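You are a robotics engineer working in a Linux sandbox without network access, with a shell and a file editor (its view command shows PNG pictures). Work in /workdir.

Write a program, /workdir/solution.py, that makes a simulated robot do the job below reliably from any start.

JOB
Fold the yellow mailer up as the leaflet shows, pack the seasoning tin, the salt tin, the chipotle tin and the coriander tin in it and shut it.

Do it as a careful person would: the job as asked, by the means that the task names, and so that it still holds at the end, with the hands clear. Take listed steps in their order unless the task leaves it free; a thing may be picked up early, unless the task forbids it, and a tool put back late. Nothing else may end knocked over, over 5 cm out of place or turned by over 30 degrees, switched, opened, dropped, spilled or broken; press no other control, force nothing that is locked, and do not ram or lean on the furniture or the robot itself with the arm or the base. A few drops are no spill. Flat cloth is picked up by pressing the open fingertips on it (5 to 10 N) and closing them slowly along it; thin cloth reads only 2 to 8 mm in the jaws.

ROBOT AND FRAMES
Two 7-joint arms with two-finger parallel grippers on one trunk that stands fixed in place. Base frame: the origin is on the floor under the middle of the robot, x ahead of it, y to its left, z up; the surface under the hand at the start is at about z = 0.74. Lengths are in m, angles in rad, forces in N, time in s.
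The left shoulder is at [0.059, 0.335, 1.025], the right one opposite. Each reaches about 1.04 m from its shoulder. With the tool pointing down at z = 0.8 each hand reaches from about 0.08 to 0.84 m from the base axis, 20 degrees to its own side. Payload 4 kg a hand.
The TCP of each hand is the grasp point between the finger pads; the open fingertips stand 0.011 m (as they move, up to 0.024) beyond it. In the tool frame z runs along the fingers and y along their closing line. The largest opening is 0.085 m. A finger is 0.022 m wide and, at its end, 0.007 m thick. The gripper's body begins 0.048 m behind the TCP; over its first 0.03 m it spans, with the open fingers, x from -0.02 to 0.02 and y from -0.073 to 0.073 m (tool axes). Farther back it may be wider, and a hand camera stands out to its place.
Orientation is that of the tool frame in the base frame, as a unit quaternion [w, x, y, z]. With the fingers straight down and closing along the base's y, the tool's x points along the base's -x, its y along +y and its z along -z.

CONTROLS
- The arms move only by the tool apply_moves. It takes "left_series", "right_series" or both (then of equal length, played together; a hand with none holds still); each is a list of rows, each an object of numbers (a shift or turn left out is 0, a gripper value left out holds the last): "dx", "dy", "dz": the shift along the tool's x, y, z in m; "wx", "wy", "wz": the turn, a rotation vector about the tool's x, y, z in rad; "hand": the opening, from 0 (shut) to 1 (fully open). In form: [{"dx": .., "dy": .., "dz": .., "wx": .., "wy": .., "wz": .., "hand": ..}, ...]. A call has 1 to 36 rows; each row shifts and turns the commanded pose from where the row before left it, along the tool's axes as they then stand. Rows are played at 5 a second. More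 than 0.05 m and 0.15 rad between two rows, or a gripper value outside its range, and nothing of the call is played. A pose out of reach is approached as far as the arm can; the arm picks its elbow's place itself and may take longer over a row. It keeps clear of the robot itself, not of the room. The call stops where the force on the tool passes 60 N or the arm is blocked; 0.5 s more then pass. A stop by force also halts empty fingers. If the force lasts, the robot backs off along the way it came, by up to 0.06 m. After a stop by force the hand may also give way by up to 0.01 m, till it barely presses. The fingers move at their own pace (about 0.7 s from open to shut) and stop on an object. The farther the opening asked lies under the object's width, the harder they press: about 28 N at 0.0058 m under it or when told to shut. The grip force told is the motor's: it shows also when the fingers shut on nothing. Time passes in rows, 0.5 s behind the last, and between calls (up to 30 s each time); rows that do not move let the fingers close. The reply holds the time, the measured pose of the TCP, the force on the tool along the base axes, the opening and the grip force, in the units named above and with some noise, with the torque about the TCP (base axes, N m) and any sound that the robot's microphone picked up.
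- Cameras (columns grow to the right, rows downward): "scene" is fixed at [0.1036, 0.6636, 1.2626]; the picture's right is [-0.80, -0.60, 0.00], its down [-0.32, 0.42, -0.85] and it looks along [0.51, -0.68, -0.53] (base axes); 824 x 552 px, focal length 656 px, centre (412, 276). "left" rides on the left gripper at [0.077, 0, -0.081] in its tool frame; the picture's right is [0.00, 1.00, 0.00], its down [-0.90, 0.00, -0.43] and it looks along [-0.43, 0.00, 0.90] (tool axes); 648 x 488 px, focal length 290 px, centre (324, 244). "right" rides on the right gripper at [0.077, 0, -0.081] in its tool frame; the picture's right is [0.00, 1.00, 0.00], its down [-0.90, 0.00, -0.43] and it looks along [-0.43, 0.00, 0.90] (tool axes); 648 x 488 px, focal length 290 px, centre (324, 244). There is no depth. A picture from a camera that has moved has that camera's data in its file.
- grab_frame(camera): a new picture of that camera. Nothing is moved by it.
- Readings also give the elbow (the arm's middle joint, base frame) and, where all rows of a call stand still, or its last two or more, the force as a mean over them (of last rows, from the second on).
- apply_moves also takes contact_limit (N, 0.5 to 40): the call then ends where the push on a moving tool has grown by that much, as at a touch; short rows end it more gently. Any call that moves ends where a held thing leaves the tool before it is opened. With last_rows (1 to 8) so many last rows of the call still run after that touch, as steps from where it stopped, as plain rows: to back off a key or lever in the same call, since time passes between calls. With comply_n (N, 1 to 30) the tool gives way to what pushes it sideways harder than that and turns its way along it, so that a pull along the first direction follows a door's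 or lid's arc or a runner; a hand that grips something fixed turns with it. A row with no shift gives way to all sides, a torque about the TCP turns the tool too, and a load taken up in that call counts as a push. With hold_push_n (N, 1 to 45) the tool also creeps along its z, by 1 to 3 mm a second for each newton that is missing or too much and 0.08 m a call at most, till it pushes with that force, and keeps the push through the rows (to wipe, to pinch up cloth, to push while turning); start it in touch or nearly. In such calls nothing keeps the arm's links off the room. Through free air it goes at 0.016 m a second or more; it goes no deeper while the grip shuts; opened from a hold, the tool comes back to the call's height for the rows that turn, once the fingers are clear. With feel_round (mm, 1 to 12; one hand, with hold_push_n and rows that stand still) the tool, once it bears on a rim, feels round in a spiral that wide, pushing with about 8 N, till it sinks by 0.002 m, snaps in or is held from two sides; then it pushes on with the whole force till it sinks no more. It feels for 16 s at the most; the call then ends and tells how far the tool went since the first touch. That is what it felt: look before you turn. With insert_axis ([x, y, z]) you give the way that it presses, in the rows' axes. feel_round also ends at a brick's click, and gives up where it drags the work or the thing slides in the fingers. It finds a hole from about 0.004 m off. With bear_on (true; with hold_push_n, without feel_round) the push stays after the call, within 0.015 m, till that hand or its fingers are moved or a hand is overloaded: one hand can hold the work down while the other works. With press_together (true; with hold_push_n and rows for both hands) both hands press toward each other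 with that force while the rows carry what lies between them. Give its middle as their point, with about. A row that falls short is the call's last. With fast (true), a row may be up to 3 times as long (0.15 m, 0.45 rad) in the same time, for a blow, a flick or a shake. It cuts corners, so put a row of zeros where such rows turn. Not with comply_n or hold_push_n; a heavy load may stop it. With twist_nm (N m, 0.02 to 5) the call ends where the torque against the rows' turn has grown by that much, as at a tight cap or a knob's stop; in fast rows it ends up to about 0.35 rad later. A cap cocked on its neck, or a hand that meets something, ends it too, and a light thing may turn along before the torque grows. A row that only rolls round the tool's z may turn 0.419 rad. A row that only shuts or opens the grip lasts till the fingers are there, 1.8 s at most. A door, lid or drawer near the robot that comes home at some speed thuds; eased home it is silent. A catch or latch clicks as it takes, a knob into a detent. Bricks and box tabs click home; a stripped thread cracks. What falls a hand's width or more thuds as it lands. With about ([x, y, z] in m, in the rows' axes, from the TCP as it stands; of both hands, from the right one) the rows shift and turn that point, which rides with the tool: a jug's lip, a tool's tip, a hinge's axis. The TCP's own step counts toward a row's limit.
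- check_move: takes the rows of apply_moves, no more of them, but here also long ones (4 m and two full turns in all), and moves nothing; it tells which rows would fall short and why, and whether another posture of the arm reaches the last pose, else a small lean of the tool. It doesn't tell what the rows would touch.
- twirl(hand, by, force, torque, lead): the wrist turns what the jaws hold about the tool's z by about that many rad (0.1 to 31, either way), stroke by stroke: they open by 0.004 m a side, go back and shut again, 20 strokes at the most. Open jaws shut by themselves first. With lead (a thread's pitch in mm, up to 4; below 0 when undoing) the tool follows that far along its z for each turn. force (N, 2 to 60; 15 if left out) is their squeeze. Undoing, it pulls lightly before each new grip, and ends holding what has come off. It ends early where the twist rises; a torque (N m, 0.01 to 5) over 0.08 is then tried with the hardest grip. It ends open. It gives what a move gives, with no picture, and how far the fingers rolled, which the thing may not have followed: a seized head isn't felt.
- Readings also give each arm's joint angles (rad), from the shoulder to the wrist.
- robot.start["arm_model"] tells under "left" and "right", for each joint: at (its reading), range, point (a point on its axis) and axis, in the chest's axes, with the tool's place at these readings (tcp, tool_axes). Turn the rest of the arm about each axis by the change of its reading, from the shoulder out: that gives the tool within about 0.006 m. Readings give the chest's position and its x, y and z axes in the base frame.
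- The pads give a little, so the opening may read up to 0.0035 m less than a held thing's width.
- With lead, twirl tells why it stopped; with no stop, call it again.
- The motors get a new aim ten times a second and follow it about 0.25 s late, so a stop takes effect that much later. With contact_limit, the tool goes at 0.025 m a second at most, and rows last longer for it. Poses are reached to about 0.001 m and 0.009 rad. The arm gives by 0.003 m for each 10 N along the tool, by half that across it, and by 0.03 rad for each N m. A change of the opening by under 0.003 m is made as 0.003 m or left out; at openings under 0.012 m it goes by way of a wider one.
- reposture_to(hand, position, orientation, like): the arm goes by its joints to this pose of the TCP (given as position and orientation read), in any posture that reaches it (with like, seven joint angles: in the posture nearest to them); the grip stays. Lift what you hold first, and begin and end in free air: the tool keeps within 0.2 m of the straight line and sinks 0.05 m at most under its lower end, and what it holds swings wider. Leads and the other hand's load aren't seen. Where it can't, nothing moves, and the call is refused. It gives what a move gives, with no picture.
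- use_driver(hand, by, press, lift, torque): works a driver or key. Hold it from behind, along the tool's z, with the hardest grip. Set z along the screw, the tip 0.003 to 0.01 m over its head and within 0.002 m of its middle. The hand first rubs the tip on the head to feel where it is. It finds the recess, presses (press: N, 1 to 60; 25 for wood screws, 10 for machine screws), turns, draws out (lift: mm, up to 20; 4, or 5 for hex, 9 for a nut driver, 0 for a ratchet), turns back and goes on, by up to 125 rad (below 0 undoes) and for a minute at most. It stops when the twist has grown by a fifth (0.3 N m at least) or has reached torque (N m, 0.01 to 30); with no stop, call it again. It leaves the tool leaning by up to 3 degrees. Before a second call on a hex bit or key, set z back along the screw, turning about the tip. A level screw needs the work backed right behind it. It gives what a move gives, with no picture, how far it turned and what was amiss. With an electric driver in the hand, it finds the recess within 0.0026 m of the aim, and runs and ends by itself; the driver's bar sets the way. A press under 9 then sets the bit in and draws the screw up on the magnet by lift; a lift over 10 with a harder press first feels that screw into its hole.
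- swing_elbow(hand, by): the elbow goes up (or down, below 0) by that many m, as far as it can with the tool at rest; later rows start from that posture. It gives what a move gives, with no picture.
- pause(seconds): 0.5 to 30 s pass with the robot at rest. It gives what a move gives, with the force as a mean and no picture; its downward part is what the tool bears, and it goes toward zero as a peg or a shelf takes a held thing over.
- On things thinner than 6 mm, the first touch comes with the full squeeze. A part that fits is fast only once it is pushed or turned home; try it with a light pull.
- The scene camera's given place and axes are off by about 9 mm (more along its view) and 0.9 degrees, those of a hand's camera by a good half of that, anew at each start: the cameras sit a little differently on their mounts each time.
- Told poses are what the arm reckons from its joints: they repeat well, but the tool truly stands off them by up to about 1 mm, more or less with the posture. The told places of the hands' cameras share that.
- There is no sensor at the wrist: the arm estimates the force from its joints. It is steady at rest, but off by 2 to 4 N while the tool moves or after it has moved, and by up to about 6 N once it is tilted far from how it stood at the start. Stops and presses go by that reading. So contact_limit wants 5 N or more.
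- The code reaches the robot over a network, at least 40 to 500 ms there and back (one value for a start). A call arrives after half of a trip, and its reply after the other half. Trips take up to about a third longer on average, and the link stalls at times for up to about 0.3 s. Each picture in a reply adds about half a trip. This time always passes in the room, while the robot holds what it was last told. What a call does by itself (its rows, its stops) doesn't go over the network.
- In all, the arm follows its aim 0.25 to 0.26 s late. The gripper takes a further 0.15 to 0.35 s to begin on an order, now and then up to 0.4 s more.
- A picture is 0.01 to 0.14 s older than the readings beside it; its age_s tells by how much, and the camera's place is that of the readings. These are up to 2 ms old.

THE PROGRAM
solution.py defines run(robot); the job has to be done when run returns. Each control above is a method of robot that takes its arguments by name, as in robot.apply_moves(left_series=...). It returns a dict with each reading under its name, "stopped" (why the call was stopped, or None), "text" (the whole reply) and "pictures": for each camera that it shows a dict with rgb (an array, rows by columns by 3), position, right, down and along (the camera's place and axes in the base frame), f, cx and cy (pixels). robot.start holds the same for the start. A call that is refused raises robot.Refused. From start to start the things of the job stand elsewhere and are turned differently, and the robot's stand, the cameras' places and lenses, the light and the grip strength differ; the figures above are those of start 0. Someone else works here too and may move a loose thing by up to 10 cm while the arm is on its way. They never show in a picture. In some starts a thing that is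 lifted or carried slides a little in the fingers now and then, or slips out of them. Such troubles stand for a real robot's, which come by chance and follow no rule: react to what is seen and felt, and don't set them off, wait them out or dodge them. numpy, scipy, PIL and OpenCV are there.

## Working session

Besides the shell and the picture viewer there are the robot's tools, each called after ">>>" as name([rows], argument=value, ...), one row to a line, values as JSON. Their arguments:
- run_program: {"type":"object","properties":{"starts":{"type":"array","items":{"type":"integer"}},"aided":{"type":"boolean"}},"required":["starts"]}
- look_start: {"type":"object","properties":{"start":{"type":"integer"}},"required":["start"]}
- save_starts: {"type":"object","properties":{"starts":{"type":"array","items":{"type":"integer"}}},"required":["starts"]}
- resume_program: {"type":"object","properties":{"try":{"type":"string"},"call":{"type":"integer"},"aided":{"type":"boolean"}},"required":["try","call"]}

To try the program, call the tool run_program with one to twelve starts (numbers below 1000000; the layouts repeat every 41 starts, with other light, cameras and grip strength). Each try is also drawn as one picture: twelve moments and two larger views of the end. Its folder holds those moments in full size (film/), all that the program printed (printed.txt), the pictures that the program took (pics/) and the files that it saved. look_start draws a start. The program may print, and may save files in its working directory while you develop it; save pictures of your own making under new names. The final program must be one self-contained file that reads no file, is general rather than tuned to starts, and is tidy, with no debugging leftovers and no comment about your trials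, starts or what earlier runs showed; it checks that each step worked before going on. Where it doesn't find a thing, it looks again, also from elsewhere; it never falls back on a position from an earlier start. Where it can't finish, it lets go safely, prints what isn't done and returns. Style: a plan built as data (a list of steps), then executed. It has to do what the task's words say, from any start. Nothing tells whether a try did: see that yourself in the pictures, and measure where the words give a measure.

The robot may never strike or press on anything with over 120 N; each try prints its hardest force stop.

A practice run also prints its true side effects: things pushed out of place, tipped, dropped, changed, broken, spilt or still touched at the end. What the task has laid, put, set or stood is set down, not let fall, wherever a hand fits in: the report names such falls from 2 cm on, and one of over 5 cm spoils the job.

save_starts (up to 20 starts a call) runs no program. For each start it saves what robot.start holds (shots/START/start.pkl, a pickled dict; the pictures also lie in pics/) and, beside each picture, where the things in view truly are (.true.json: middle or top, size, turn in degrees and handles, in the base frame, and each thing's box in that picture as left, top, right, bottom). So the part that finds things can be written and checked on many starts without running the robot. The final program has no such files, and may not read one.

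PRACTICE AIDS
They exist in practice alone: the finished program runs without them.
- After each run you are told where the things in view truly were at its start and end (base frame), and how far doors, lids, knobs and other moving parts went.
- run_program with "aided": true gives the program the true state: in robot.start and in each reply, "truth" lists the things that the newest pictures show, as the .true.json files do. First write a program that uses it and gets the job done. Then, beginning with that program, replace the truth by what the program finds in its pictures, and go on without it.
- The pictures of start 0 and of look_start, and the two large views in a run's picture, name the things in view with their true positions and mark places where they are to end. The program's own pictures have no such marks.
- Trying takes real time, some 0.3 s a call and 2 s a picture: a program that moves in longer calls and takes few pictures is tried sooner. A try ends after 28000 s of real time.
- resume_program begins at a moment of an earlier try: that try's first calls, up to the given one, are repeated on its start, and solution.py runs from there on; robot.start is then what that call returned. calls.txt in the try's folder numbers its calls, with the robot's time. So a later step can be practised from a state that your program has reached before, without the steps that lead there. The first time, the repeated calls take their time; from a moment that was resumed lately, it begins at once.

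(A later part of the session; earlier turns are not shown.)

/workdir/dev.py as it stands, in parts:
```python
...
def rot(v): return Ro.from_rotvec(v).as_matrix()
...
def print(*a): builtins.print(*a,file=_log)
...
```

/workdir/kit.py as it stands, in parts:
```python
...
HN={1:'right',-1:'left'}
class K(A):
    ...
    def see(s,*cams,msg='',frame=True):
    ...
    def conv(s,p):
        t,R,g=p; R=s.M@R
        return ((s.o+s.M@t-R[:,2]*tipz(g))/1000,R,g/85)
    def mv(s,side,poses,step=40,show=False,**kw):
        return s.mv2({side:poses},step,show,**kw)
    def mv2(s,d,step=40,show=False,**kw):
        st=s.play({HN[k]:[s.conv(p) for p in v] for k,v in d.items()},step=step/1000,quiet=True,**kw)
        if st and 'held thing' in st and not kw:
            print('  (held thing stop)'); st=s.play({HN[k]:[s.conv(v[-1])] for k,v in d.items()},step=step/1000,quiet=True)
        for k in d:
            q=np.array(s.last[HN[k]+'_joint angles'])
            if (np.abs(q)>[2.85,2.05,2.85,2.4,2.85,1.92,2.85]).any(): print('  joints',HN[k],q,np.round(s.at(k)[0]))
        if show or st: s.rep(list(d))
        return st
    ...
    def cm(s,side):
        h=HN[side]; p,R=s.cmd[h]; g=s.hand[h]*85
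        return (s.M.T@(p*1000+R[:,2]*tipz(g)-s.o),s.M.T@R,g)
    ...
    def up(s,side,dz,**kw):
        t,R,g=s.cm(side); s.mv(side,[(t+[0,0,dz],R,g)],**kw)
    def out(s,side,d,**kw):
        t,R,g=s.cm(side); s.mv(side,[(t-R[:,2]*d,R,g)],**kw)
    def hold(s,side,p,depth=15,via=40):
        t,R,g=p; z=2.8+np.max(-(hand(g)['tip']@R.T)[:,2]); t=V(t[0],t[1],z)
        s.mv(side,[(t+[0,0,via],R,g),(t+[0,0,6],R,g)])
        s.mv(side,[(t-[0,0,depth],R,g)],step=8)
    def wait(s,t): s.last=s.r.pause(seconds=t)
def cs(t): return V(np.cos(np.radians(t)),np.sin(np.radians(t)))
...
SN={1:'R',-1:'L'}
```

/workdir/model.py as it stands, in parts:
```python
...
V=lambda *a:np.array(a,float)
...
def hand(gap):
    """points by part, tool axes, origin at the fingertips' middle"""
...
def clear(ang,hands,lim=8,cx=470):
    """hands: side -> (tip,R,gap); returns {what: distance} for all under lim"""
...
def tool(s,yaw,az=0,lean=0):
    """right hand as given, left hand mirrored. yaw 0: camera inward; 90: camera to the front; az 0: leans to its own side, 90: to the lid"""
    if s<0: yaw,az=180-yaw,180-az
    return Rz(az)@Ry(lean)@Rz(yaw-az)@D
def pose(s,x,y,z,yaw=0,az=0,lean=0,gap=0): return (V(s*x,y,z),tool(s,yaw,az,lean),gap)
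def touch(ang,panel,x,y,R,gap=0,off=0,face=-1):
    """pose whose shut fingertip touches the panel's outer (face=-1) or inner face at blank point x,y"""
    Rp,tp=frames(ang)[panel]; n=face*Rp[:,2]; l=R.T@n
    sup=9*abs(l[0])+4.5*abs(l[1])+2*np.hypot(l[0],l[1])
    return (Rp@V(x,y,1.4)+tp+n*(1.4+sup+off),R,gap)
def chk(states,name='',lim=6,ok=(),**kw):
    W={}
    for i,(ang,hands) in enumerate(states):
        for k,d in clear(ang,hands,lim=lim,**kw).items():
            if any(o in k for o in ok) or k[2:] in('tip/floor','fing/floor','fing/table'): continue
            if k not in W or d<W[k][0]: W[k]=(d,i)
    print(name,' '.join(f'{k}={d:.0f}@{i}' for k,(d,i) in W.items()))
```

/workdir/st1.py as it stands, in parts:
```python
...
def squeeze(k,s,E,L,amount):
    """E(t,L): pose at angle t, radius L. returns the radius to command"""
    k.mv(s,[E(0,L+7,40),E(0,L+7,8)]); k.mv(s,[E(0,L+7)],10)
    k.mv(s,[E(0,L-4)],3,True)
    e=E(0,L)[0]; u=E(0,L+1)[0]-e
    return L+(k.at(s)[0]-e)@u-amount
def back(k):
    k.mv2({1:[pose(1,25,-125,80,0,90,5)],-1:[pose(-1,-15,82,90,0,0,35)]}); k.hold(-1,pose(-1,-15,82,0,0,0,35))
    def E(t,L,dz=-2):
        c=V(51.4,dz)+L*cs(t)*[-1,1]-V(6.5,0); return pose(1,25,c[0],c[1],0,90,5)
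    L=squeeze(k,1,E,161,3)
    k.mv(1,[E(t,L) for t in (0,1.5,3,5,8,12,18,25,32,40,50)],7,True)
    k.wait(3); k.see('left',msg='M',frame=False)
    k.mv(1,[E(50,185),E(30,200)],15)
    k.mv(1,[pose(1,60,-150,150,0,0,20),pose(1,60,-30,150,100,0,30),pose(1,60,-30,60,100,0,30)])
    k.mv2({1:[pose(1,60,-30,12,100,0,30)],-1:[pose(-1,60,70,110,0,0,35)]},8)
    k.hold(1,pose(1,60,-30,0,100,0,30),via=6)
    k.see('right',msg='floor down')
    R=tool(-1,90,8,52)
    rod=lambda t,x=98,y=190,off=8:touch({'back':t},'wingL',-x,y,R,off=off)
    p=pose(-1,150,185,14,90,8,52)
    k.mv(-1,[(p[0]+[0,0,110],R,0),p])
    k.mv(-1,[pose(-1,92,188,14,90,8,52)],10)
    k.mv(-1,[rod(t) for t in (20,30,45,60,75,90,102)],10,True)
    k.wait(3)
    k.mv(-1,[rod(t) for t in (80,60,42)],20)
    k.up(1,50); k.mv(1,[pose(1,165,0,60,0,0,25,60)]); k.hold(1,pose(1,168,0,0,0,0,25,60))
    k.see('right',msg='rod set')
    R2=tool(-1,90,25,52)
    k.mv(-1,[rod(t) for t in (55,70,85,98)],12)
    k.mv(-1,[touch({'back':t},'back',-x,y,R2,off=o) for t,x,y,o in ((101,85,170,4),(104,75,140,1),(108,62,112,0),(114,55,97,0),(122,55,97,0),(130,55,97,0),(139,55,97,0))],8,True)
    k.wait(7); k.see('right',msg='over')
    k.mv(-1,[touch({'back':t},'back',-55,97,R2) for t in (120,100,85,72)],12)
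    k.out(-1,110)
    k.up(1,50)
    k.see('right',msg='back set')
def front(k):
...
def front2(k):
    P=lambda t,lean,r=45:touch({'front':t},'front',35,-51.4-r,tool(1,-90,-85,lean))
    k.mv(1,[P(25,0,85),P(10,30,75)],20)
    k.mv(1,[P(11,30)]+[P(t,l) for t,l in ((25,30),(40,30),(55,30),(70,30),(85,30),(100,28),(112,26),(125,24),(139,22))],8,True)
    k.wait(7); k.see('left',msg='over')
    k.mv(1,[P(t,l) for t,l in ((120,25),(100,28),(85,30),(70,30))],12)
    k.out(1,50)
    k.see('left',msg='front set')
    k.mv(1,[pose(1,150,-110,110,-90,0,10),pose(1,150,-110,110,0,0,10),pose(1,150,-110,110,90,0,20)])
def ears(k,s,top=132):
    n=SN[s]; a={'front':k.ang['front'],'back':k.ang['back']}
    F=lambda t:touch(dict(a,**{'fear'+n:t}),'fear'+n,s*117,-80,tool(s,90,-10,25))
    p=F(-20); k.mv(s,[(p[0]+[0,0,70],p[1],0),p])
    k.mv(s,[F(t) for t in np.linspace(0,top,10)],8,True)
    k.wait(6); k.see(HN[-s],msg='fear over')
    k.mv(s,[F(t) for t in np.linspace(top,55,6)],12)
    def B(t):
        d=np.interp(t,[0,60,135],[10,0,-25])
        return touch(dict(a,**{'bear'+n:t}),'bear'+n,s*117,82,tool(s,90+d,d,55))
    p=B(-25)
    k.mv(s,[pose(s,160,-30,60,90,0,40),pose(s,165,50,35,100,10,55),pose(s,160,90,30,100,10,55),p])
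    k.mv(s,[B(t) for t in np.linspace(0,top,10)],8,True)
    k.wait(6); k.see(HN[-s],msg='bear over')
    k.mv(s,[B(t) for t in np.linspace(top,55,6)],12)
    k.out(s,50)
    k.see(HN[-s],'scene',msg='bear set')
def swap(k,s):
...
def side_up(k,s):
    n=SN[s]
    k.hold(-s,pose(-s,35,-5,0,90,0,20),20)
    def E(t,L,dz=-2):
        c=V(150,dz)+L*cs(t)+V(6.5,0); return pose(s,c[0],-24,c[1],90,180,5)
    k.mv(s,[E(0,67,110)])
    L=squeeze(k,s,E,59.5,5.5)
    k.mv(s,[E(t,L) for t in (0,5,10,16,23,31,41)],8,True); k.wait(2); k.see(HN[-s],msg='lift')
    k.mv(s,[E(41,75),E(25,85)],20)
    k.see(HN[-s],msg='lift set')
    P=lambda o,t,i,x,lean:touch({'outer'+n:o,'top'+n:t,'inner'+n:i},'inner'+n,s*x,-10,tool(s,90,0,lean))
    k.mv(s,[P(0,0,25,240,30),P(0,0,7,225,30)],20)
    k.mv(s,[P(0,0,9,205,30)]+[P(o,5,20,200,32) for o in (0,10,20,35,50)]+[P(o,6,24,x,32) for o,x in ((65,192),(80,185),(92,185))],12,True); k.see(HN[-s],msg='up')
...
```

```bash
cd /workdir && cat > st2.py <<'E'
from st1 import *
def earb(t): return float(np.interp(t,[135,143,149,158],[0,-18,-36,-68]))
FLAP=lambda s,z=0:pose(s,168,0,z,0,0,25,60)
MID=lambda s,z=0,x=0:pose(s,x,-8,z,90,-15,30)
def back2(k,top=158):
    """from the rod-set state: right hand on side flap"""
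    R=tool(-1,90,8,52)
    rod=lambda t,x=98,y=190,off=8:touch({'back':t},'wingL',-x,y,R,off=off)
    R2=tool(-1,90,25,52); R3=tool(-1,90,25,42)
    k.mv(-1,[rod(t) for t in (55,70,85,98)],12)
    k.mv(-1,[touch({'back':t},'back',-x,y,r,off=o) for t,x,y,o,r in ((101,85,170,4,R2),(104,75,140,1,R2),(108,62,112,0,R2),(114,55,97,0,R2),(122,45,97,0,R2),(130,35,97,0,R3),(139,30,97,0,R3),(149,30,97,0,R3),(top,30,97,0,R3))],8,True)
    k.wait(7); k.see('right',msg='over')
    k.mv(-1,[touch({'back':t},'back',-30,97,R3) for t in (140,120,100,85)],12)
    t,R,g=k.cm(-1); k.mv(-1,[(t+[-60,15,60],R,0),(t+[-130,15,80],R,0)])
    k.see('right',msg='back set')
def front3(k,top=158):
    k.up(1,60)
    k.mv(1,[pose(1,150,-60,140,0,0,10),pose(1,120,-110,140,-90,0,0),pose(1,60,-125,100,-180,90,5)])
    k.mv(-1,[pose(-1,200,80,150,90,0,45),pose(-1,190,-10,150,90,0,35),MID(-1,100)])
    k.hold(-1,MID(-1),24)
    def E(t,L,dz=-2):
        c=V(-51.4,dz)+L*cs(t)*[-1,1]-V(6.5,0)
        return pose(1,25,c[0],c[1],-180,90,5)
    L=squeeze(k,1,E,58,7)
    t,R,g=k.cm(-1)
    k.mv2({1:[E(0,L)],-1:[(t+[0,-3,0],R,g)]},3,True)
    k.mv(1,[E(t,L) for t in (5,10,15,20,26,33,41,50,58)],8,True)
    k.wait(2); k.see('left',msg='lifted')
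    k.mv(1,[E(55,72),E(30,90)],20)
    k.up(-1,90); k.mv(-1,[pose(-1,168,-10,110,90,0,25),FLAP(-1,60)]); k.hold(-1,FLAP(-1))
    k.see('left',msg='lift set')
    P=lambda t,lean,r=45:touch({'front':t},'front',20,-51.4-r,tool(1,-90,-85,lean))
    k.mv(1,[P(25,0,85),P(10,30,75)],20)
    k.mv(1,[P(11,30)]+[P(t,30) for t in (25,40,55,70,85,100,112,125,139,149,top)],8,True)
    k.wait(7); k.see('left',msg='over')
    k.mv(1,[P(t,30) for t in (140,120,100,85,70)],12)
    k.out(1,50)
    k.see('left',msg='front set')
    k.mv(1,[pose(1,150,-110,110,-90,0,10),pose(1,150,-110,110,0,0,10),pose(1,150,-110,110,90,0,20)])
    k.up(-1,60); k.mv(-1,[pose(-1,168,-10,110,90,0,25),MID(-1,100)]); k.hold(-1,MID(-1),20)
def ears2(k,s,top=140):
    n=SN[s]; a={'front':min(91,k.ang['front']),'back':min(91,k.ang['back'])}
    rr=lambda t:np.interp(t,[60,140],[112,124])
    F=lambda t:touch(dict(a,**{'fear'+n:t}),'fear'+n,s*rr(t),-74,tool(s,90,-10,25))
    p=F(-55); k.mv(s,[(p[0]+[0,0,70],p[1],0),p])
    k.mv(s,[F(t) for t in np.linspace(-45,top,13)],8,True)
    k.wait(6); k.see(HN[-s],msg='fear over')
    k.mv(s,[F(t) for t in np.linspace(top,65,6)],12); k.see(HN[s],HN[-s],msg='fear set')
    def B(t):
        d=np.interp(t,[-50,0,60,135],[25,10,0,-25])
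        return touch(dict(a,**{'bear'+n:t}),'bear'+n,s*rr(t),76,tool(s,90+min(d,5),d,55))
    k.mv(s,[pose(s,160,-30,60,90,0,40),pose(s,175,50,35,95,10,55),pose(s,160,110,30,95,25,55),B(-55)])
    k.mv(s,[B(t) for t in np.linspace(-45,top,13)],8,True)
    k.wait(6); k.see(HN[-s],msg='bear over')
    k.mv(s,[B(t) for t in np.linspace(top,65,6)],12)
    k.out(s,50)
    k.see(HN[s],HN[-s],msg='bear set')
def swap2(k,s):
    k.up(-s,110)
    k.mv2({s:[pose(s,150,-15,110,90,0,30)],-s:[pose(-s,150,-110,110,90,0,25)]})
    k.mv(s,[MID(s,100)]); k.hold(s,MID(s),20)
E
cat > t1.py <<'E'
from model import *
s=1;n='R';a={'front':91,'back':93,'bearL':-37,'fearL':-37,'bearR':-37}
H=pose(-1,0,-8,3,90,-15,30)
rr=lambda t:np.interp(t,[60,140],[112,124])
A=lambda e,t:dict(a,**{e+n:t})
F=lambda t:touch(A('fear',t),'fear'+n,s*rr(t),-74,tool(s,90,-10,25))
chk([(A('fear',t),{-1:H,1:F(t)}) for t in np.linspace(-45,140,13)],'F',ok=('tip/fearR',),cx=455)
a['fearR']=85
def B(t):
    d=np.interp(t,[-50,0,60,135],[25,10,0,-25])
    return touch(A('bear',t),'bear'+n,s*rr(t),76,tool(s,90+min(d,5),d,55))
chk([(A('bear',t),{-1:H,1:B(t)}) for t in np.linspace(-45,140,13)],'B',ok=('tip/bearR',),cx=455)
E
python3 t1.py; sed -n 28,46p runs/028_start0/calls.txt | tr '\n' ';'
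```

```text
F R.fing/fearR=0@0
B R.fing/bearR=0@0 R.fing/fearR=0@11 R.link/fearR=0@12
28 59.4 s apply_moves;29 60.8 s apply_moves;30 62.3 s apply_moves;31 62.7 s grab_frame;32 66.9 s apply_moves;33 69.0 s apply_moves;34 74.8 s apply_moves;35 78.7 s pause;36 81.5 s apply_moves;37 82.8 s apply_moves;38 86.5 s apply_moves;39 87.9 s apply_moves;40 90.0 s apply_moves;41 90.5 s grab_frame;42 95.2 s apply_moves;43 100.1 s apply_moves;44 108.0 s pause;45 108.5 s grab_frame;46 111.2 s apply_moves;
```

```bash
cd /workdir && python3 - <<'E'
s=open('st2.py').read()
i=s.index('def ears2'); j=s.index('def swap2')
s=s[:i]+'''def earposes(s,a):
    n=SN[s]; rr=lambda t:np.interp(t,[60,140],[112,124])
    F=lambda t:touch(dict(a,**{'fear'+n:t}),'fear'+n,s*rr(t),-74,tool(s,90,np.interp(t,[-50,30],[-80,-10]),np.interp(t,[-50,30],[15,25])))
    def B(t):
        d=np.interp(t,[0,60,135],[10,0,-25])
        return touch(dict(a,**{'bear'+n:t}),'bear'+n,s*rr(t),76,tool(s,90+min(d,5),d,55))
    return F,B
def ears2(k,s,top=140):
    F,B=earposes(s,{'front':min(91,k.ang['front']),'back':min(91,k.ang['back'])})
    k.mv(s,[pose(s,185,0,110,90,0,40),pose(s,185,60,45,95,10,55),pose(s,160,112,30,95,10,55),pose(s,114,108,25,95,10,55)])
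    k.mv(s,[B(t) for t in np.linspace(0,top,11)],8,True)
    k.wait(6); k.see(HN[-s],msg='bear over')
    k.mv(s,[B(t) for t in np.linspace(top,70,6)],12)
    k.out(s,70)
    p=F(-60); k.mv(s,[pose(s,160,-40,100,90,0,30),(p[0]+[0,0,70],p[1],0)]); k.see(HN[s],HN[-s],msg='bear set')
    k.mv(s,[p])
    k.mv(s,[F(t) for t in np.linspace(-45,top,13)],8,True)
    k.wait(6); k.see(HN[-s],msg='fear over')
    k.mv(s,[F(t) for t in np.linspace(top,70,6)],12); k.out(s,70); k.see(HN[s],HN[-s],msg='fear set')
'''+s[j:]
open('st2.py','w').write(s)
E
cat > t1.py <<'E'
from st2 import *
s=1;n='R';a={'front':91,'back':93,'bearL':-37,'fearL':-37,'fearR':-37}
H=pose(-1,0,-8,3,90,-15,30)
A=lambda e,t:dict(a,**{e+n:t})
F,B=earposes(1,a)
chk([(A('bear',t),{-1:H,1:B(t)}) for t in np.linspace(0,140,13)],'B',ok=('tip/bearR',),cx=455)
a['bearR']=85
chk([(A('fear',t),{-1:H,1:F(t)}) for t in np.linspace(-45,140,13)],'F',ok=('tip/fearR',),cx=455)
E
python3 t1.py; cat > solution.py <<'E'
import sys; sys.path.insert(0,'/workdir')
from st2 import *
def run(robot):
    k=K(robot); k.see('right','scene')
    t,R,g=k.at(1); k.cmd['right']=k.conv((V(t[0],t[1],-12),R,60))[:2]; k.hand['right']=60/85
    back2(k); front3(k); ears2(k,1); swap2(k,1); ears2(k,-1)
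E
```

```text
B R.fing/bearR=1@0
F R.fing/fearR=0@0
```

>>> resume_program(try="runs/028_start0", call=41, aided=true)

```text
start 0: the program ran to its end; ended at 258 s after 64 calls; force stops 0; side effects: gift is still touched; picture: runs/034_start0/film.png
truly, at the start (base frame, m): yellow mailer middle [0.487, 0.023, 0.741], turned -69.0 degrees; seasoning tin middle [0.431, 0.333, 0.749], turned -157.0 degrees; yellow mailer inside top [0.491, 0.025, 0.743], turned -69.0 degrees; salt tin middle [0.565, 0.308, 0.749], turned 136.0 degrees; chipotle tin middle [0.502, -0.334, 0.749], turned -171.0 degrees; coriander tin middle [0.654, -0.383, 0.749], turned -150.0 degrees; yellow mailer right inner wall middle [0.552, -0.146, 0.741], turned to -0.0 degrees (shut 90.0, open 0.0); yellow mailer right wall top middle [0.54, -0.117, 0.741], turned to -0.0 degrees (shut 90.0, open 0.0); yellow mailer right front ear middle [0.451, -0.105, 0.741], turned to -0.0 degrees (shut 90.0, open 0.0); yellow mailer right outer wall middle [0.529, -0.086, 0.741], turned to -0.0 degrees (shut 90.0, open 0.0); yellow mailer right back ear middle [0.599, -0.049, 0.741], turned to 0.0 degrees (shut 90.0, open 0.0); yellow mailer left back ear middle [0.523, 0.152, 0.741], turned to 0.0 degrees (shut 90.0, open 0.0); yellow mailer left wall top middle [0.434, 0.163, 0.741], turned to -0.0 degrees (shut 90.0, open 0.0); yellow mailer left outer wall middle [0.445, 0.133, 0.741], turned to -0.0 degrees (shut 90.0, open 0.0); yellow mailer left inner wall middle [0.423, 0.193, 0.741], turned to -0.0 degrees (shut 90.0, open 0.0); yellow mailer left lid wing middle [0.601, 0.172, 0.741], turned to 0.0 degrees (shut 90.0, open 0.0)
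truly, at the end (base frame, m): yellow mailer middle [0.479, 0.034, 0.741], turned -54.0 degrees; seasoning tin middle [0.431, 0.333, 0.749], turned -157.0 degrees; yellow mailer inside top [0.482, 0.036, 0.743], turned -54.0 degrees; salt tin middle [0.565, 0.308, 0.749], turned 136.0 degrees; chipotle tin middle [0.502, -0.334, 0.749], turned -171.0 degrees; coriander tin middle [0.654, -0.383, 0.749], turned -150.0 degrees; yellow mailer front wall middle [0.434, 0.001, 0.77], turned to 82.8 degrees (shut 90.0, open 0.0); yellow mailer back wall middle [0.525, 0.068, 0.77], turned to 78.6 degrees (shut 90.0, open 0.0); yellow mailer right back ear middle [0.56, -0.017, 0.773], turned to 80.8 degrees (shut 90.0, open 0.0); yellow mailer right front ear middle [0.501, -0.083, 0.769], turned to 8.6 degrees (shut 90.0, open 0.0); yellow mailer right outer wall middle [0.548, -0.061, 0.742], turned to 0.0 degrees (shut 90.0, open 0.0); yellow mailer lid middle [0.537, 0.077, 0.847], turned to 0.4 degrees (shut 90.0, open 0.0); yellow mailer left front ear middle [0.371, 0.088, 0.769], turned to -1.0 degrees (shut 90.0, open 0.0); yellow mailer right wall top middle [0.567, -0.087, 0.742], turned to 1.1 degrees (shut 90.0, open 0.0); yellow mailer left outer wall middle [0.41, 0.129, 0.742], turned to 0.2 degrees (shut 90.0, open 0.0); yellow mailer right lid wing middle [0.595, -0.003, 0.848], turned to 0.1 degrees (shut 90.0, open 0.0)
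truly, parts that move: yellow mailer right inner wall turns from 90 (shut) to 0 (open) degrees: -0 at the start, -0 to 0.5 on the way, 0.4 at the end; yellow mailer right wall top turns from 90 (shut) to 0 (open) degrees: -0 at the start, -0.4 to 1.6 on the way, 1.1 at the end; yellow mailer right front ear turns from 90 (shut) to 0 (open) degrees: -0 at the start, -7.8 to 17.7 on the way, 8.6 at the end; yellow mailer right outer wall turns from 90 (shut) to 0 (open) degrees: -0 at the start, -1.4 to 2.7 on the way, 0 at the end; yellow mailer right back ear turns from 90 (shut) to 0 (open) degrees: 0 at the start, -30 to 137.4 on the way, 80.8 at the end; yellow mailer left back ear turns from 90 (shut) to 0 (open) degrees: 0 at the start, -30 to 0 on the way, -13.6 at the end; yellow mailer left wall top turns from 90 (shut) to 0 (open) degrees: -0 at the start, -0.4 to 0.1 on the way, -0.3 at the end; yellow mailer left outer wall turns from 90 (shut) to 0 (open) degrees: -0 at the start, -0 to 2.7 on the way, 0.2 at the end
```

```bash
cd /workdir && ./L 200
```

```text
/workdir/runs/034_start0
  [] [0.456, 0.01, 0.742] -88.0  
t=102  l (-31.5,20.0,33.2) e(-1.6,8.3,9.0) F(-1.8,11.4,18.5) g0.0 
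  [over] [0.456, 0.01, 0.741] -88.0  back=149 bearL=-30 bearR=-30
  [back set] [0.456, 0.01, 0.742] -88.0  back=149 bearL=-14 bearR=-14
  (held thing stop)
t=137  r (24.6,-115.3,-0.0) e(-0.3,-3.3,2.0) F(-0.3,-4.3,5.1) g0.0 
t=139  r (24.3,-115.0,0.0) e(-0.6,-6.4,2.0) F(0.5,-8.8,6.4) g0.0 | l (0.2,-6.2,4.2) e(-0.1,4.6,20.6) F(-6.2,-3.3,46.4) g0.0 
t=141  r (24.9,-93.5,43.3) e(-0.1,-8.4,2.5) F(2.0,-13.0,8.1) g0.0 
  [lifted] [0.456, 0.009, 0.741] -88.0  back=87 bearL=-14 bearR=-14 front=50
  [lift set] [0.453, 0.009, 0.742] -88.0  back=87 bearL=-14 bearR=-14 front=25
t=170  r (19.4,-10.8,26.1) e(-0.3,-0.0,4.9) F(2.2,-4.6,6.2) g0.0 
  [over] [0.469, 0.01, 0.741] -84.0  back=86 bearL=-14 bearR=-14 fearL=-8 fearR=-8 front=140
  [front set] [0.469, 0.01, 0.742] -84.0  back=86 bearL=-14 bearR=-14 front=83
  joints right [-0.339  0.468 -0.705  2.133 -0.084  0.572  3.014] [ 150. -110.  110.]
  (held thing stop)
  joints right [-0.515  1.639 -1.421  1.175  0.607  1.162  2.962] [114. 109.  25.]
t=210  r (60.9,21.3,28.7) e(0.4,-0.1,0.8) F(2.9,-1.3,-2.1) g0.0 
  [bear over] [0.468, 0.01, 0.741] -85.0  back=80 bearL=-14 bearR=137 front=83
  [bear set] [0.468, 0.01, 0.741] -85.0  back=79 bearL=-14 bearR=81 front=83
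t=233  r (68.6,-23.1,28.3) e(5.2,-3.3,0.3) F(9.7,-9.7,3.4) g0.0 
  [fear over] [0.484, 0.023, 0.742] -72.0  back=79 bearL=-14 bearR=81 fearR=12 front=105 topR=2
  [fear set] [0.488, 0.035, 0.741] -54.0  back=79 bearL=-14 bearR=81 fearR=9 front=83
  joints right [-0.293  1.295 -1.388  1.115  0.723  1.457  3.018] [151. -15. 111.]
  joints left [ 0.134  0.229 -0.574  2.51   0.482  0.017  1.363] [-151. -110.  111.]
['left hand out of reach, approached as far as the arm can: row 1 (row 1: joint 4 at its end (1 is at the shoulder); short by 0.024 m and 0.052 rad)']
```

```bash
cd /workdir
cat > t1.py <<'E'
from st2 import *
import itertools
res=[]
for x,y,az,ln,yaw in itertools.product((20,45,65),(20,25,30),(-8,-15,-22),(35,45),(90,80,100)):
    H=pose(-1,x,y,6,yaw,az,ln); m=99;w=''
    for b in (93,):
      for t in (0,60,100,125,140,150):
        a=dict(back=b,bearL=-14,front=t,fearL=earb(t),fearR=earb(t))
        for k,d in clear(a,{-1:H},lim=12,cx=455).items():
            if k[2:] in('tip/floor','fing/floor','fing/table','fing/outerL','tip/outerL'): continue
            if d<m: m,w=d,k+str(t)
    res.append((round(m,1),x,y,az,ln,yaw,w))
for r in sorted(res)[::-1][:10]: print(r)
E
python3 t1.py
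```

```text
(no output)
```

```bash
cd /workdir && cat log.txt; rm log.txt
```

```text
(np.float64(5.2), 65, 25, -15, 45, 80, 'L.box/wingL0')
(np.float64(3.9), 65, 20, -8, 45, 80, 'L.body/wingL0')
(np.float64(3.8), 65, 25, -22, 45, 80, 'L.box/wingL0')
(np.float64(3.6), 65, 30, -15, 45, 80, 'L.body/wingL0')
(np.float64(3.6), 65, 20, -15, 45, 80, 'L.fing/front150')
(np.float64(2.9), 65, 30, -22, 45, 80, 'L.box/wingL0')
(np.float64(1.1), 65, 20, -22, 45, 80, 'L.fing/front150')
(np.float64(0.8), 65, 25, -8, 45, 90, 'L.box/wingL0')
(np.float64(0.8), 65, 20, -8, 45, 90, 'L.box/wingL0')
(np.float64(0.6), 65, 20, -22, 45, 90, 'L.fing/front150')
```

```bash
cd /workdir && cat > t1.py <<'E'
from model import *
def earb(t): return float(np.interp(t,[135,143,149,158],[0,-18,-36,-68]))
import itertools
res=[]
for x,y,az,ln,yaw in itertools.product((105,120),(14,19,24),(0,-10),(30,42),(90,70)):
    H=pose(-1,x,y,6,yaw,az,ln); m=99;w=''
    for b in (92,):
      for t in (100,140,150):
        a=dict(back=b,bearL=-14,front=t,fearL=earb(t),fearR=earb(t))
        for k,d in clear(a,{-1:H,1:touch(a,'front',-68,-98,tool(1,-90,-70,28))},lim=15,cx=455).items():
            if k[2:] in('tip/floor','fing/floor','fing/table','fing/outerL','tip/outerL') or k.startswith(('R.tip','R.fing/front')): continue
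            if d<m: m,w=d,k+str(t)
    res.append((round(float(m),1),x,y,az,ln,yaw,w))
for r in sorted(res)[::-1][:8]: print(r)
E
python3 t1.py
```

```text
(11.1, 120, 19, -10, 30, 90, 'R.fing/fearL100')
(11.1, 120, 14, 0, 30, 90, 'R.fing/fearL100')
(11.1, 120, 14, -10, 30, 90, 'R.fing/fearL100')
(11.1, 105, 24, -10, 42, 90, 'R.fing/fearL100')
(11.1, 105, 19, -10, 42, 90, 'R.fing/fearL100')
(11.1, 105, 19, -10, 30, 90, 'R.fing/fearL100')
(11.1, 105, 14, 0, 42, 90, 'R.fing/fearL100')
(11.1, 105, 14, -10, 42, 90, 'R.fing/fearL100')
```

```bash
cd /workdir && python3 - <<'E'
s=open('st2.py').read()
s=s.replace("rr=lambda t:np.interp(t,[60,140],[112,124])","rr=lambda t:np.interp(t,[60,140],[121,124])")
s=s.replace("s*rr(t),-74,tool(s,90,np.interp(t,[-50,30],[-80,-10]),np.interp(t,[-50,30],[15,25])))","s*rr(t),-66,tool(s,85,np.interp(t,[0,90],[-85,0]),np.interp(t,[0,90],[15,22])))")
s=s.replace("s*rr(t),76,tool(s,90+min(d,5),d,55))","s*rr(t),70,tool(s,87+min(d,0),d,55))")
s=s.replace("[pose(s,185,0,110,90,0,40),pose(s,185,60,45,95,10,55),pose(s,160,112,30,95,10,55),pose(s,114,108,25,95,10,55)]","[pose(s,185,0,110,85,0,40),pose(s,185,60,45,87,10,55),pose(s,160,95,30,87,10,55),pose(s,120,92,20,87,10,55)]")
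s=s.replace("p=F(-60)","p=F(-40)").replace("np.linspace(-45,top,13)","np.linspace(-20,top,12)")
s=s.replace("pose(-1,190,-10,150,90,0,35),MID(-1,100)])\n    k.hold(-1,MID(-1),24)","pose(-1,190,10,150,90,0,35),pose(-1,170,5,100,90,-10,38),pose(-1,110,15,40,90,-10,38)])\n    k.hold(-1,pose(-1,90,19,0,90,-10,38),24,15)")
s=s.replace("return pose(1,25,c[0],c[1],-180,90,5)","return pose(1,-76,c[0],c[1],-180,90,5)")
s=s.replace("    k.up(-1,90); k.mv(-1,[pose(-1,168,-10,110,90,0,25),FLAP(-1,60)]); k.hold(-1,FLAP(-1))\n","")
s=s.replace("'front',20,-51.4-r,tool(1,-90,-85,lean))","'front',-64,-51.4-r,tool(1,-90,-70,lean))")
s=s.replace("k.mv(1,[pose(1,150,-110,110,-90,0,10),pose(1,150,-110,110,0,0,10),pose(1,150,-110,110,90,0,20)])","k.mv(1,[pose(1,150,-110,110,-90,0,10),pose(1,150,-80,130,0,0,10),pose(1,180,-30,130,85,0,20)])")
s=s.replace("k.up(-1,60); k.mv(-1,[pose(-1,168,-10,110,90,0,25),MID(-1,100)])","k.up(-1,30); k.out(-1,110); k.mv(-1,[pose(-1,150,-10,110,90,0,25),MID(-1,100)])")
s=s.replace("-s:[pose(-s,150,-110,110,90,0,25)]","-s:[pose(-s,180,-20,120,85,0,20)]")
s+='''
def repush(k,s):
    P=lambda t:touch({'front':t},'front',s*45,-100,tool(s,85,-60,12))
    p=P(55); k.mv(s,[pose(s,160,-40,120,85,0,15),(p[0]+[0,0,60],p[1],0),p])
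    k.mv(s,[P(80),P(95)],6,True); k.wait(3); k.see(HN[s],msg='front pushed'); k.mv(s,[P(60)],10); k.see(HN[s],HN[-s],msg='released'); k.up(s,60)
'''
open('st2.py','w').write(s)
E
grep -n "grab" runs/034_start0/calls.txt | sed -n 8,16p
cat > solution.py <<'E'
import sys; sys.path.insert(0,'/workdir')
from st2 import *
def run(robot):
    k=K(robot); k.see('right','scene')
    k.free(1,50)
    front3(k); ears2(k,1); swap2(k,1); ears2(k,-1); repush(k,-1)
E
```

```text
42:42 91.1 s grab_frame
43:43 91.8 s grab_frame
47:47 110.3 s grab_frame
50:50 116.2 s grab_frame
63:63 144.8 s grab_frame
69:69 157.5 s grab_frame
73:73 177.9 s grab_frame
76:76 183.0 s grab_frame
86:86 217.7 s grab_frame
```

>>> resume_program(try="runs/034_start0", call=50, aided=true)

```text
start 0: the program ran to its end; ended at 306 s after 78 calls; force stops 0; side effects: gift is still touched; gift right front ear is still touched; picture: runs/035_start0/film.png
truly, at the start (base frame, m): yellow mailer middle [0.487, 0.023, 0.741], turned -69.0 degrees; seasoning tin middle [0.431, 0.333, 0.749], turned -157.0 degrees; yellow mailer inside top [0.491, 0.025, 0.743], turned -69.0 degrees; salt tin middle [0.565, 0.308, 0.749], turned 136.0 degrees; chipotle tin middle [0.502, -0.334, 0.749], turned -171.0 degrees; coriander tin middle [0.654, -0.383, 0.749], turned -150.0 degrees; yellow mailer right inner wall middle [0.552, -0.146, 0.741], turned to -0.0 degrees (shut 90.0, open 0.0); yellow mailer right wall top middle [0.54, -0.117, 0.741], turned to -0.0 degrees (shut 90.0, open 0.0); yellow mailer right front ear middle [0.451, -0.105, 0.741], turned to -0.0 degrees (shut 90.0, open 0.0); yellow mailer right outer wall middle [0.529, -0.086, 0.741], turned to -0.0 degrees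 (shut 90.0, open 0.0); yellow mailer right back ear middle [0.599, -0.049, 0.741], turned to 0.0 degrees (shut 90.0, open 0.0); yellow mailer left back ear middle [0.523, 0.152, 0.741], turned to 0.0 degrees (shut 90.0, open 0.0); yellow mailer left wall top middle [0.434, 0.163, 0.741], turned to -0.0 degrees (shut 90.0, open 0.0); yellow mailer left outer wall middle [0.445, 0.133, 0.741], turned to -0.0 degrees (shut 90.0, open 0.0); yellow mailer left inner wall middle [0.423, 0.193, 0.741], turned to -0.0 degrees (shut 90.0, open 0.0); yellow mailer left lid wing middle [0.601, 0.172, 0.741], turned to 0.0 degrees (shut 90.0, open 0.0)
truly, at the end (base frame, m): yellow mailer middle [0.451, 0.007, 0.741], turned -90.0 degrees; seasoning tin middle [0.431, 0.333, 0.749], turned -157.0 degrees; yellow mailer inside top [0.455, 0.007, 0.743], turned -90.0 degrees; salt tin middle [0.565, 0.308, 0.749], turned 136.0 degrees; coriander tin middle [0.654, -0.383, 0.749], turned -150.0 degrees; yellow mailer front wall middle [0.401, 0.007, 0.77], turned to 92.8 degrees (shut 90.0, open 0.0); yellow mailer back wall middle [0.509, 0.008, 0.77], turned to 77.8 degrees (shut 90.0, open 0.0); yellow mailer right front ear middle [0.424, -0.083, 0.768], turned to 77.0 degrees (shut 90.0, open 0.0); yellow mailer right back ear middle [0.487, -0.081, 0.773], turned to 80.4 degrees (shut 90.0, open 0.0); yellow mailer left front ear middle [0.422, 0.086, 0.768], turned to 105.4 degrees (shut 90.0, open 0.0); yellow mailer left back ear middle [0.486, 0.097, 0.773], turned to 78.7 degrees (shut 90.0, open 0.0); yellow mailer right outer wall middle [0.452, -0.11, 0.741], turned to -0.0 degrees (shut 90.0, open 0.0); yellow mailer lid middle [0.525, 0.008, 0.847], turned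 to 0.9 degrees (shut 90.0, open 0.0); yellow mailer left outer wall middle [0.45, 0.125, 0.742], turned to 0.0 degrees (shut 90.0, open 0.0); yellow mailer right lid wing middle [0.525, -0.09, 0.847], turned to 0.1 degrees (shut 90.0, open 0.0); yellow mailer right wall top middle [0.452, -0.142, 0.742], turned to 0.1 degrees (shut 90.0, open 0.0)
truly, parts that move: yellow mailer right inner wall turns from 90 (shut) to 0 (open) degrees: -0 at the start, -0 to 0.5 on the way, 0.4 at the end; yellow mailer right wall top turns from 90 (shut) to 0 (open) degrees: -0 at the start, -0.4 to 0.1 on the way, 0.1 at the end; yellow mailer right front ear turns from 90 (shut) to 0 (open) degrees: -0 at the start, -34.5 to 138.9 on the way, 77 at the end; yellow mailer right outer wall turns from 90 (shut) to 0 (open) degrees: -0 at the start, -0 to 0.6 on the way, -0 at the end; yellow mailer right back ear turns from 90 (shut) to 0 (open) degrees: 0 at the start, -30 to 136.3 on the way, 80.4 at the end; yellow mailer left back ear turns from 90 (shut) to 0 (open) degrees: 0 at the start, -30 to 134 on the way, 78.7 at the end; yellow mailer left wall top turns from 90 (shut) to 0 (open) degrees: -0 at the start, -0 to 0.2 on the way, 0.2 at the end; yellow mailer left outer wall turns from 90 (shut) to 0 (open) degrees: -0 at the start, -0 to 0.7 on the way, 0 at the end
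```

```bash
cd /workdir && ./L 200
```

```text
/workdir/runs/035_start0
  [] [0.456, 0.01, 0.742] -88.0  back=88 bearL=-14 bearR=-14
t=141  r (-77.1,-115.4,-0.0) e(-1.0,-3.5,2.0) F(0.7,-6.7,4.8) g0.0 
t=142  r (-76.9,-114.8,0.1) e(-0.9,-6.2,2.1) F(1.4,-11.0,6.1) g0.0 | l (-91.7,19.2,5.2) e(-1.9,3.0,21.1) F(-4.6,-1.8,46.8) g0.0 
t=145  r (-75.9,-92.5,43.9) e(0.1,-7.5,3.0) F(2.4,-13.2,7.5) g0.0 
  [lifted] [0.457, 0.009, 0.742] -88.0  back=87 bearL=-14 bearR=-14 front=51
  [lift set] [0.457, 0.009, 0.742] -88.0  back=87 bearL=-14 bearR=-14 front=26
t=163  r (-63.8,-15.6,30.3) e(0.3,-4.9,8.6) F(7.7,-16.2,16.0) g0.0 
  [over] [0.458, 0.008, 0.741] -88.0  back=87 bearL=-14 bearR=-14 fearL=-34 fearR=-34 front=150
  [front set] [0.458, 0.008, 0.742] -88.0  back=87 bearL=-14 bearR=-14 fearL=-16 fearR=-16 front=89
t=201  r (61.1,22.0,21.7) e(0.6,1.3,0.2) F(2.7,-1.7,-1.4) g0.0 
  [bear over] [0.456, 0.009, 0.741] -87.0  back=82 bearL=-14 bearR=136 fearL=-16 fearR=-16 front=89
  [bear set] [0.456, 0.009, 0.741] -87.0  back=81 bearL=-14 bearR=80 fearL=-16 fearR=-16 front=89
t=224  r (63.1,-15.3,16.2) e(-0.1,1.1,-0.6) F(1.7,-0.7,0.1) g0.0 
  [fear over] [0.456, 0.008, 0.741] -87.0  back=81 bearL=-14 bearR=80 fearL=-16 fearR=138 front=87
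  [fear set] [0.456, 0.008, 0.741] -87.0  back=81 bearL=-14 bearR=80 fearL=-16 fearR=82 front=85
t=256  l (-62.6,22.7,25.8) e(-2.5,-0.9,0.9) F(0.6,-0.1,1.8) g0.0 
  [bear over] [0.451, 0.007, 0.741] -89.0  back=78 bearL=134 bearR=80 fearL=-16 fearR=79 front=93
  [bear set] [0.451, 0.008, 0.741] -89.0  back=78 bearL=79 bearR=80 fearL=-16 fearR=79 front=93
t=279  l (-64.8,-18.1,19.7) e(-1.5,-0.4,0.8) F(0.7,1.6,2.1) g0.0 
  [fear over] [0.451, 0.007, 0.741] -90.0  back=78 bearL=79 bearR=80 fearL=142 fearR=77 front=93
  [fear set] [0.451, 0.007, 0.741] -90.0  back=78 bearL=79 bearR=80 fearL=106 fearR=77 front=93
t=296  l (-47.0,-61.5,51.5) e(-2.0,-2.0,0.6) F(2.7,-3.7,-0.3) g0.0 
  [front pushed] [0.451, 0.007, 0.741] -90.0  back=78 bearL=79 bearR=80 fearL=106 fearR=77 front=93
  [released] [0.451, 0.007, 0.741] -90.0  back=78 bearL=79 bearR=80 fearL=105 fearR=77 front=93
```

```bash
cd /workdir && tail -1 runs/035_start0/calls.txt; cat > solution.py <<'E'
import sys; sys.path.insert(0,'/workdir')
from st2 import *
def run(robot):
    k=K(robot); k.see('right','scene')
    k.free(1,110); k.see('left','right',msg='free')
    H=pose(1,0,-8,0,85,-40,15)
    k.mv(1,[pose(1,0,-8,110,85,-40,15)]); k.hold(1,H,20); k.see('left','right',msg='held')
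    s=-1
    P=lambda t:touch({'back':t},'back',s*65,100,tool(s,87,20,55))
    k.mv(s,[pose(s,185,0,110,85,0,40),pose(s,185,60,70,87,10,55),pose(s,160,110,65,87,20,55),P(60)])
    for top,w in ((86,1),(96,1),(96,8)):
        k.mv(s,[P(top)],5,True); k.wait(w); k.see('right',msg='pushed'); k.mv(s,[P(60)],10); k.see('right',msg='released')
    k.wait(10); k.see('right','left',msg='later')
E
```

```text
128 305.4 s apply_moves
```

>>> resume_program(try="runs/035_start0", call=128, aided=true)

```text
start 0: the program ran to its end; ended at 366 s after 30 calls; force stops 1, the hardest at 69 N; side effects: gift is still touched; gift back is still touched; gift left back ear is still touched; picture: runs/036_start0/film.png
truly, at the start (base frame, m): yellow mailer middle [0.487, 0.023, 0.741], turned -69.0 degrees; seasoning tin middle [0.431, 0.333, 0.749], turned -157.0 degrees; yellow mailer inside top [0.491, 0.025, 0.743], turned -69.0 degrees; salt tin middle [0.565, 0.308, 0.749], turned 136.0 degrees; chipotle tin middle [0.502, -0.334, 0.749], turned -171.0 degrees; coriander tin middle [0.654, -0.383, 0.749], turned -150.0 degrees; yellow mailer right inner wall middle [0.552, -0.146, 0.741], turned to -0.0 degrees (shut 90.0, open 0.0); yellow mailer right wall top middle [0.54, -0.117, 0.741], turned to -0.0 degrees (shut 90.0, open 0.0); yellow mailer right front ear middle [0.451, -0.105, 0.741], turned to -0.0 degrees (shut 90.0, open 0.0); yellow mailer right outer wall middle [0.529, -0.086, 0.741], turned to -0.0 degrees (shut 90.0, open 0.0); yellow mailer right back ear middle [0.599, -0.049, 0.741], turned to 0.0 degrees (shut 90.0, open 0.0); yellow mailer left back ear middle [0.523, 0.152, 0.741], turned to 0.0 degrees (shut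 90.0, open 0.0); yellow mailer left wall top middle [0.434, 0.163, 0.741], turned to -0.0 degrees (shut 90.0, open 0.0); yellow mailer left outer wall middle [0.445, 0.133, 0.741], turned to -0.0 degrees (shut 90.0, open 0.0); yellow mailer left inner wall middle [0.423, 0.193, 0.741], turned to -0.0 degrees (shut 90.0, open 0.0); yellow mailer left lid wing middle [0.601, 0.172, 0.741], turned to 0.0 degrees (shut 90.0, open 0.0)
truly, at the end (base frame, m): yellow mailer middle [0.446, 0.007, 0.741], turned -89.0 degrees; seasoning tin middle [0.431, 0.333, 0.749], turned -157.0 degrees; yellow mailer inside top [0.45, 0.007, 0.743], turned -89.0 degrees; salt tin middle [0.565, 0.308, 0.749], turned 136.0 degrees; chipotle tin middle [0.502, -0.334, 0.749], turned -171.0 degrees; coriander tin middle [0.654, -0.383, 0.749], turned -150.0 degrees; yellow mailer left back ear middle [0.51, 0.105, 0.772], turned to 56.2 degrees (shut 90.0, open 0.0); yellow mailer front wall middle [0.394, 0.006, 0.77], turned to 89.1 degrees (shut 90.0, open 0.0); yellow mailer left lid wing middle [0.589, 0.107, 0.796], turned to -0.9 degrees (shut 90.0, open 0.0); yellow mailer back wall middle [0.523, 0.008, 0.756], turned to 30.7 degrees (shut 90.0, open 0.0); yellow mailer right front ear middle [0.417, -0.083, 0.769], turned to 76.9 degrees (shut 90.0, open 0.0); yellow mailer left front ear middle [0.415, 0.094, 0.769], turned to 84.3 degrees (shut 90.0, open 0.0); yellow mailer lid middle [0.591, 0.009, 0.797], turned to -0.0 degrees (shut 90.0, open 0.0); yellow mailer left outer wall middle [0.444, 0.125, 0.742], turned to 0.1 degrees (shut 90.0, open 0.0); yellow mailer right back ear middle [0.511, -0.081, 0.775], turned to 80.4 degrees (shut 90.0, open 0.0); yellow mailer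 right outer wall middle [0.448, -0.11, 0.742], turned to 0.1 degrees (shut 90.0, open 0.0)
truly, parts that move: yellow mailer right inner wall turns from 90 (shut) to 0 (open) degrees: -0 at the start, -0 to 0.4 on the way, 0.4 at the end; yellow mailer right wall top turns from 90 (shut) to 0 (open) degrees: -0 at the start, -0.4 to 0.1 on the way, 0.1 at the end; yellow mailer right front ear turns from 90 (shut) to 0 (open) degrees: -0 at the start, -34.5 to 138.9 on the way, 76.9 at the end; yellow mailer right outer wall turns from 90 (shut) to 0 (open) degrees: -0 at the start, -0 to 0.1 on the way, 0.1 at the end; yellow mailer right back ear turns from 90 (shut) to 0 (open) degrees: 0 at the start, -13.6 to 136.3 on the way, 80.4 at the end; yellow mailer left back ear turns from 90 (shut) to 0 (open) degrees: 0 at the start, -13.6 to 134.5 on the way, 56.2 at the end; yellow mailer left wall top turns from 90 (shut) to 0 (open) degrees: -0 at the start, -0 to 0.2 on the way, 0.2 at the end; yellow mailer left outer wall turns from 90 (shut) to 0 (open) degrees: -0 at the start, -0 to 0.1 on the way, 0.1 at the end
```

```bash
cd /workdir && ./L 200
```

```text
/workdir/runs/036_start0
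  [] [0.451, 0.007, 0.741] -90.0  back=78 bearL=79 bearR=80 fearL=105 fearR=77 front=93
  [free] [0.446, 0.006, 0.741] -90.0  back=78 bearL=79 bearR=80 fearL=84 fearR=77 front=89
  [held] [0.446, 0.006, 0.741] -90.0  back=78 bearL=79 bearR=80 fearL=84 fearR=77 front=89
t=320  l (-70.1,-71.9,83.1) e(0.0,0.0,0.0) F(1.9,0.5,0.2) g0.0 ['stopped in row 2 (right hand): the force on the tool passed its limit at 69 N (the readings are from after the stop); the commanded pos
t=327  l (-64.2,66.1,49.0) e(0.8,-1.2,0.0) F(4.9,-1.5,4.3) g0.0 
  [pushed] [0.446, 0.007, 0.741] -90.0  back=54 bearL=57 bearR=80 fearL=84 fearR=77 front=89
  [released] [0.446, 0.007, 0.741] -90.0  back=31 bearL=55 bearR=80 fearL=84 fearR=77 front=89
t=334  l (-63.8,57.6,50.7) e(1.2,-1.2,-0.3) F(2.1,0.9,1.1) g0.0 
  [pushed] [0.446, 0.007, 0.741] -89.0  back=56 bearL=60 bearR=80 fearL=84 fearR=77 front=89
  [released] [0.446, 0.007, 0.741] -89.0  back=31 bearL=53 bearR=80 fearL=84 fearR=77 front=89
t=342  l (-63.8,57.8,50.3) e(1.3,-1.0,-0.7) F(2.5,1.4,1.9) g0.0 
  [pushed] [0.446, 0.007, 0.741] -89.0  back=54 bearL=58 bearR=80 fearL=84 fearR=77 front=89
  [released] [0.446, 0.007, 0.741] -89.0  back=30 bearL=56 bearR=80 fearL=84 fearR=77 front=89
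  [later] [0.446, 0.007, 0.741] -89.0  back=31 bearL=56 bearR=80 fearL=84 fearR=77 front=89
```

```bash
cd /workdir
python3 - <<'E'
s=open('kit.py').read()
s=s.replace("""    def mv2(s,d,step=40,show=False,**kw):
""","""    def guard(s,d):
        cur={k:s.cm(k) for k in (1,-1)}; n=len(next(iter(d.values())))
        for i in range(n):
            nxt={k:d[k][i] if k in d else cur[k] for k in cur}
            m=1+int(max(np.linalg.norm(nxt[k][0]-cur[k][0])/25+np.degrees(np.linalg.norm(Ro.from_matrix(cur[k][1].T@nxt[k][1]).as_rotvec()))/12 for k in cur))
            for u in np.arange(1,m+1)/m:
                W=[]
                for k in cur:
                    R=cur[k][1]@rot(u*Ro.from_matrix(cur[k][1].T@nxt[k][1]).as_rotvec())
                    W.append(np.vstack(list(hand(nxt[k][2]).values()))[::5]@R.T+cur[k][0]+u*(nxt[k][0]-cur[k][0]))
                dd=cKDTree(W[0]).query(W[1],distance_upper_bound=20)[0].min()
                if dd<7: print('HANDS MEET',round(dd,1),i,u,[np.round(nxt[k][0]) for k in cur]); raise SystemExit
            cur=nxt
    def mv2(s,d,step=40,show=False,**kw):
        s.guard(d)
""")
open('kit.py','w').write(s)
s=open('st2.py').read()
s+='''
PARK=lambda s:pose(s,185,-15,125,85,0,20)
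HOLD=lambda s,z=0:pose(s,25,-8,z,85,-10,14)
def reback(k,s):
    P=lambda t:touch({'back':t},'back',s*65,100,tool(s,87,20,55))
    k.mv(s,[PARK(s),pose(s,195,60,70,87,10,55),pose(s,160,110,65,87,20,55),P(65)])
    k.mv(s,[P(96)],5,True); k.wait(1); k.see(HN[-s],msg='pushed'); k.mv(s,[P(65)],10); k.see(HN[-s],msg='released')
    k.mv(s,[pose(s,160,110,65,87,20,55),pose(s,195,60,70,87,10,55),PARK(s)])
def side2(k,s):
    n=SN[s]
    def E(t,L,dz=-2):
        c=V(150,dz)+L*cs(t)+V(6.5,0); return pose(s,c[0],-8,c[1],85,180,5)
    k.mv(s,[E(0,67,110)])
    L=squeeze(k,s,E,59.5,5.5)
    k.mv(s,[E(t,L) for t in (0,5,10,16,23,31,41)],8,True); k.wait(2); k.see(HN[-s],msg='lift')
    k.mv(s,[E(41,75),E(25,85)],20)
    P=lambda o,t,i,x,lean:touch({'outer'+n:o,'top'+n:t,'inner'+n:i},'inner'+n,s*x,-12,tool(s,87,-8,lean))
    k.mv(s,[P(0,0,25,240,30),P(0,0,7,225,30)],20)
    k.mv(s,[P(0,0,9,205,30)]+[P(o,5,20,200,32) for o in (0,10,20,35,50)]+[P(o,6,24,x,32) for o,x in ((65,192),(80,180),(92,172))],12,True); k.see(HN[-s],msg='up')
    for t,i,x in ((20,25,173),(40,28,177),(60,35,183),(75,50,190)):
        k.mv(s,[P(97,t,i,x,32)],6,True); k.see(HN[s],HN[-s],msg=f'knee{t}')
    k.wait(5)
    k.out(s,70); k.see(HN[s],HN[-s],msg='knee set')
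'''
open('st2.py','w').write(s)
E
cat > solution.py <<'E'
import sys; sys.path.insert(0,'/workdir')
from st2 import *
def run(robot):
    k=K(robot); k.see('right','scene')
    k.mv(-1,[PARK(-1)])
    k.free(1,110); k.see('right',msg='free')
    k.mv(1,[PARK(1)]); k.mv(-1,[HOLD(-1,110)]); k.hold(-1,HOLD(-1),20); k.see('left','right',msg='held')
    reback(k,1); side2(k,1)
E
```

```text
(no output)
```

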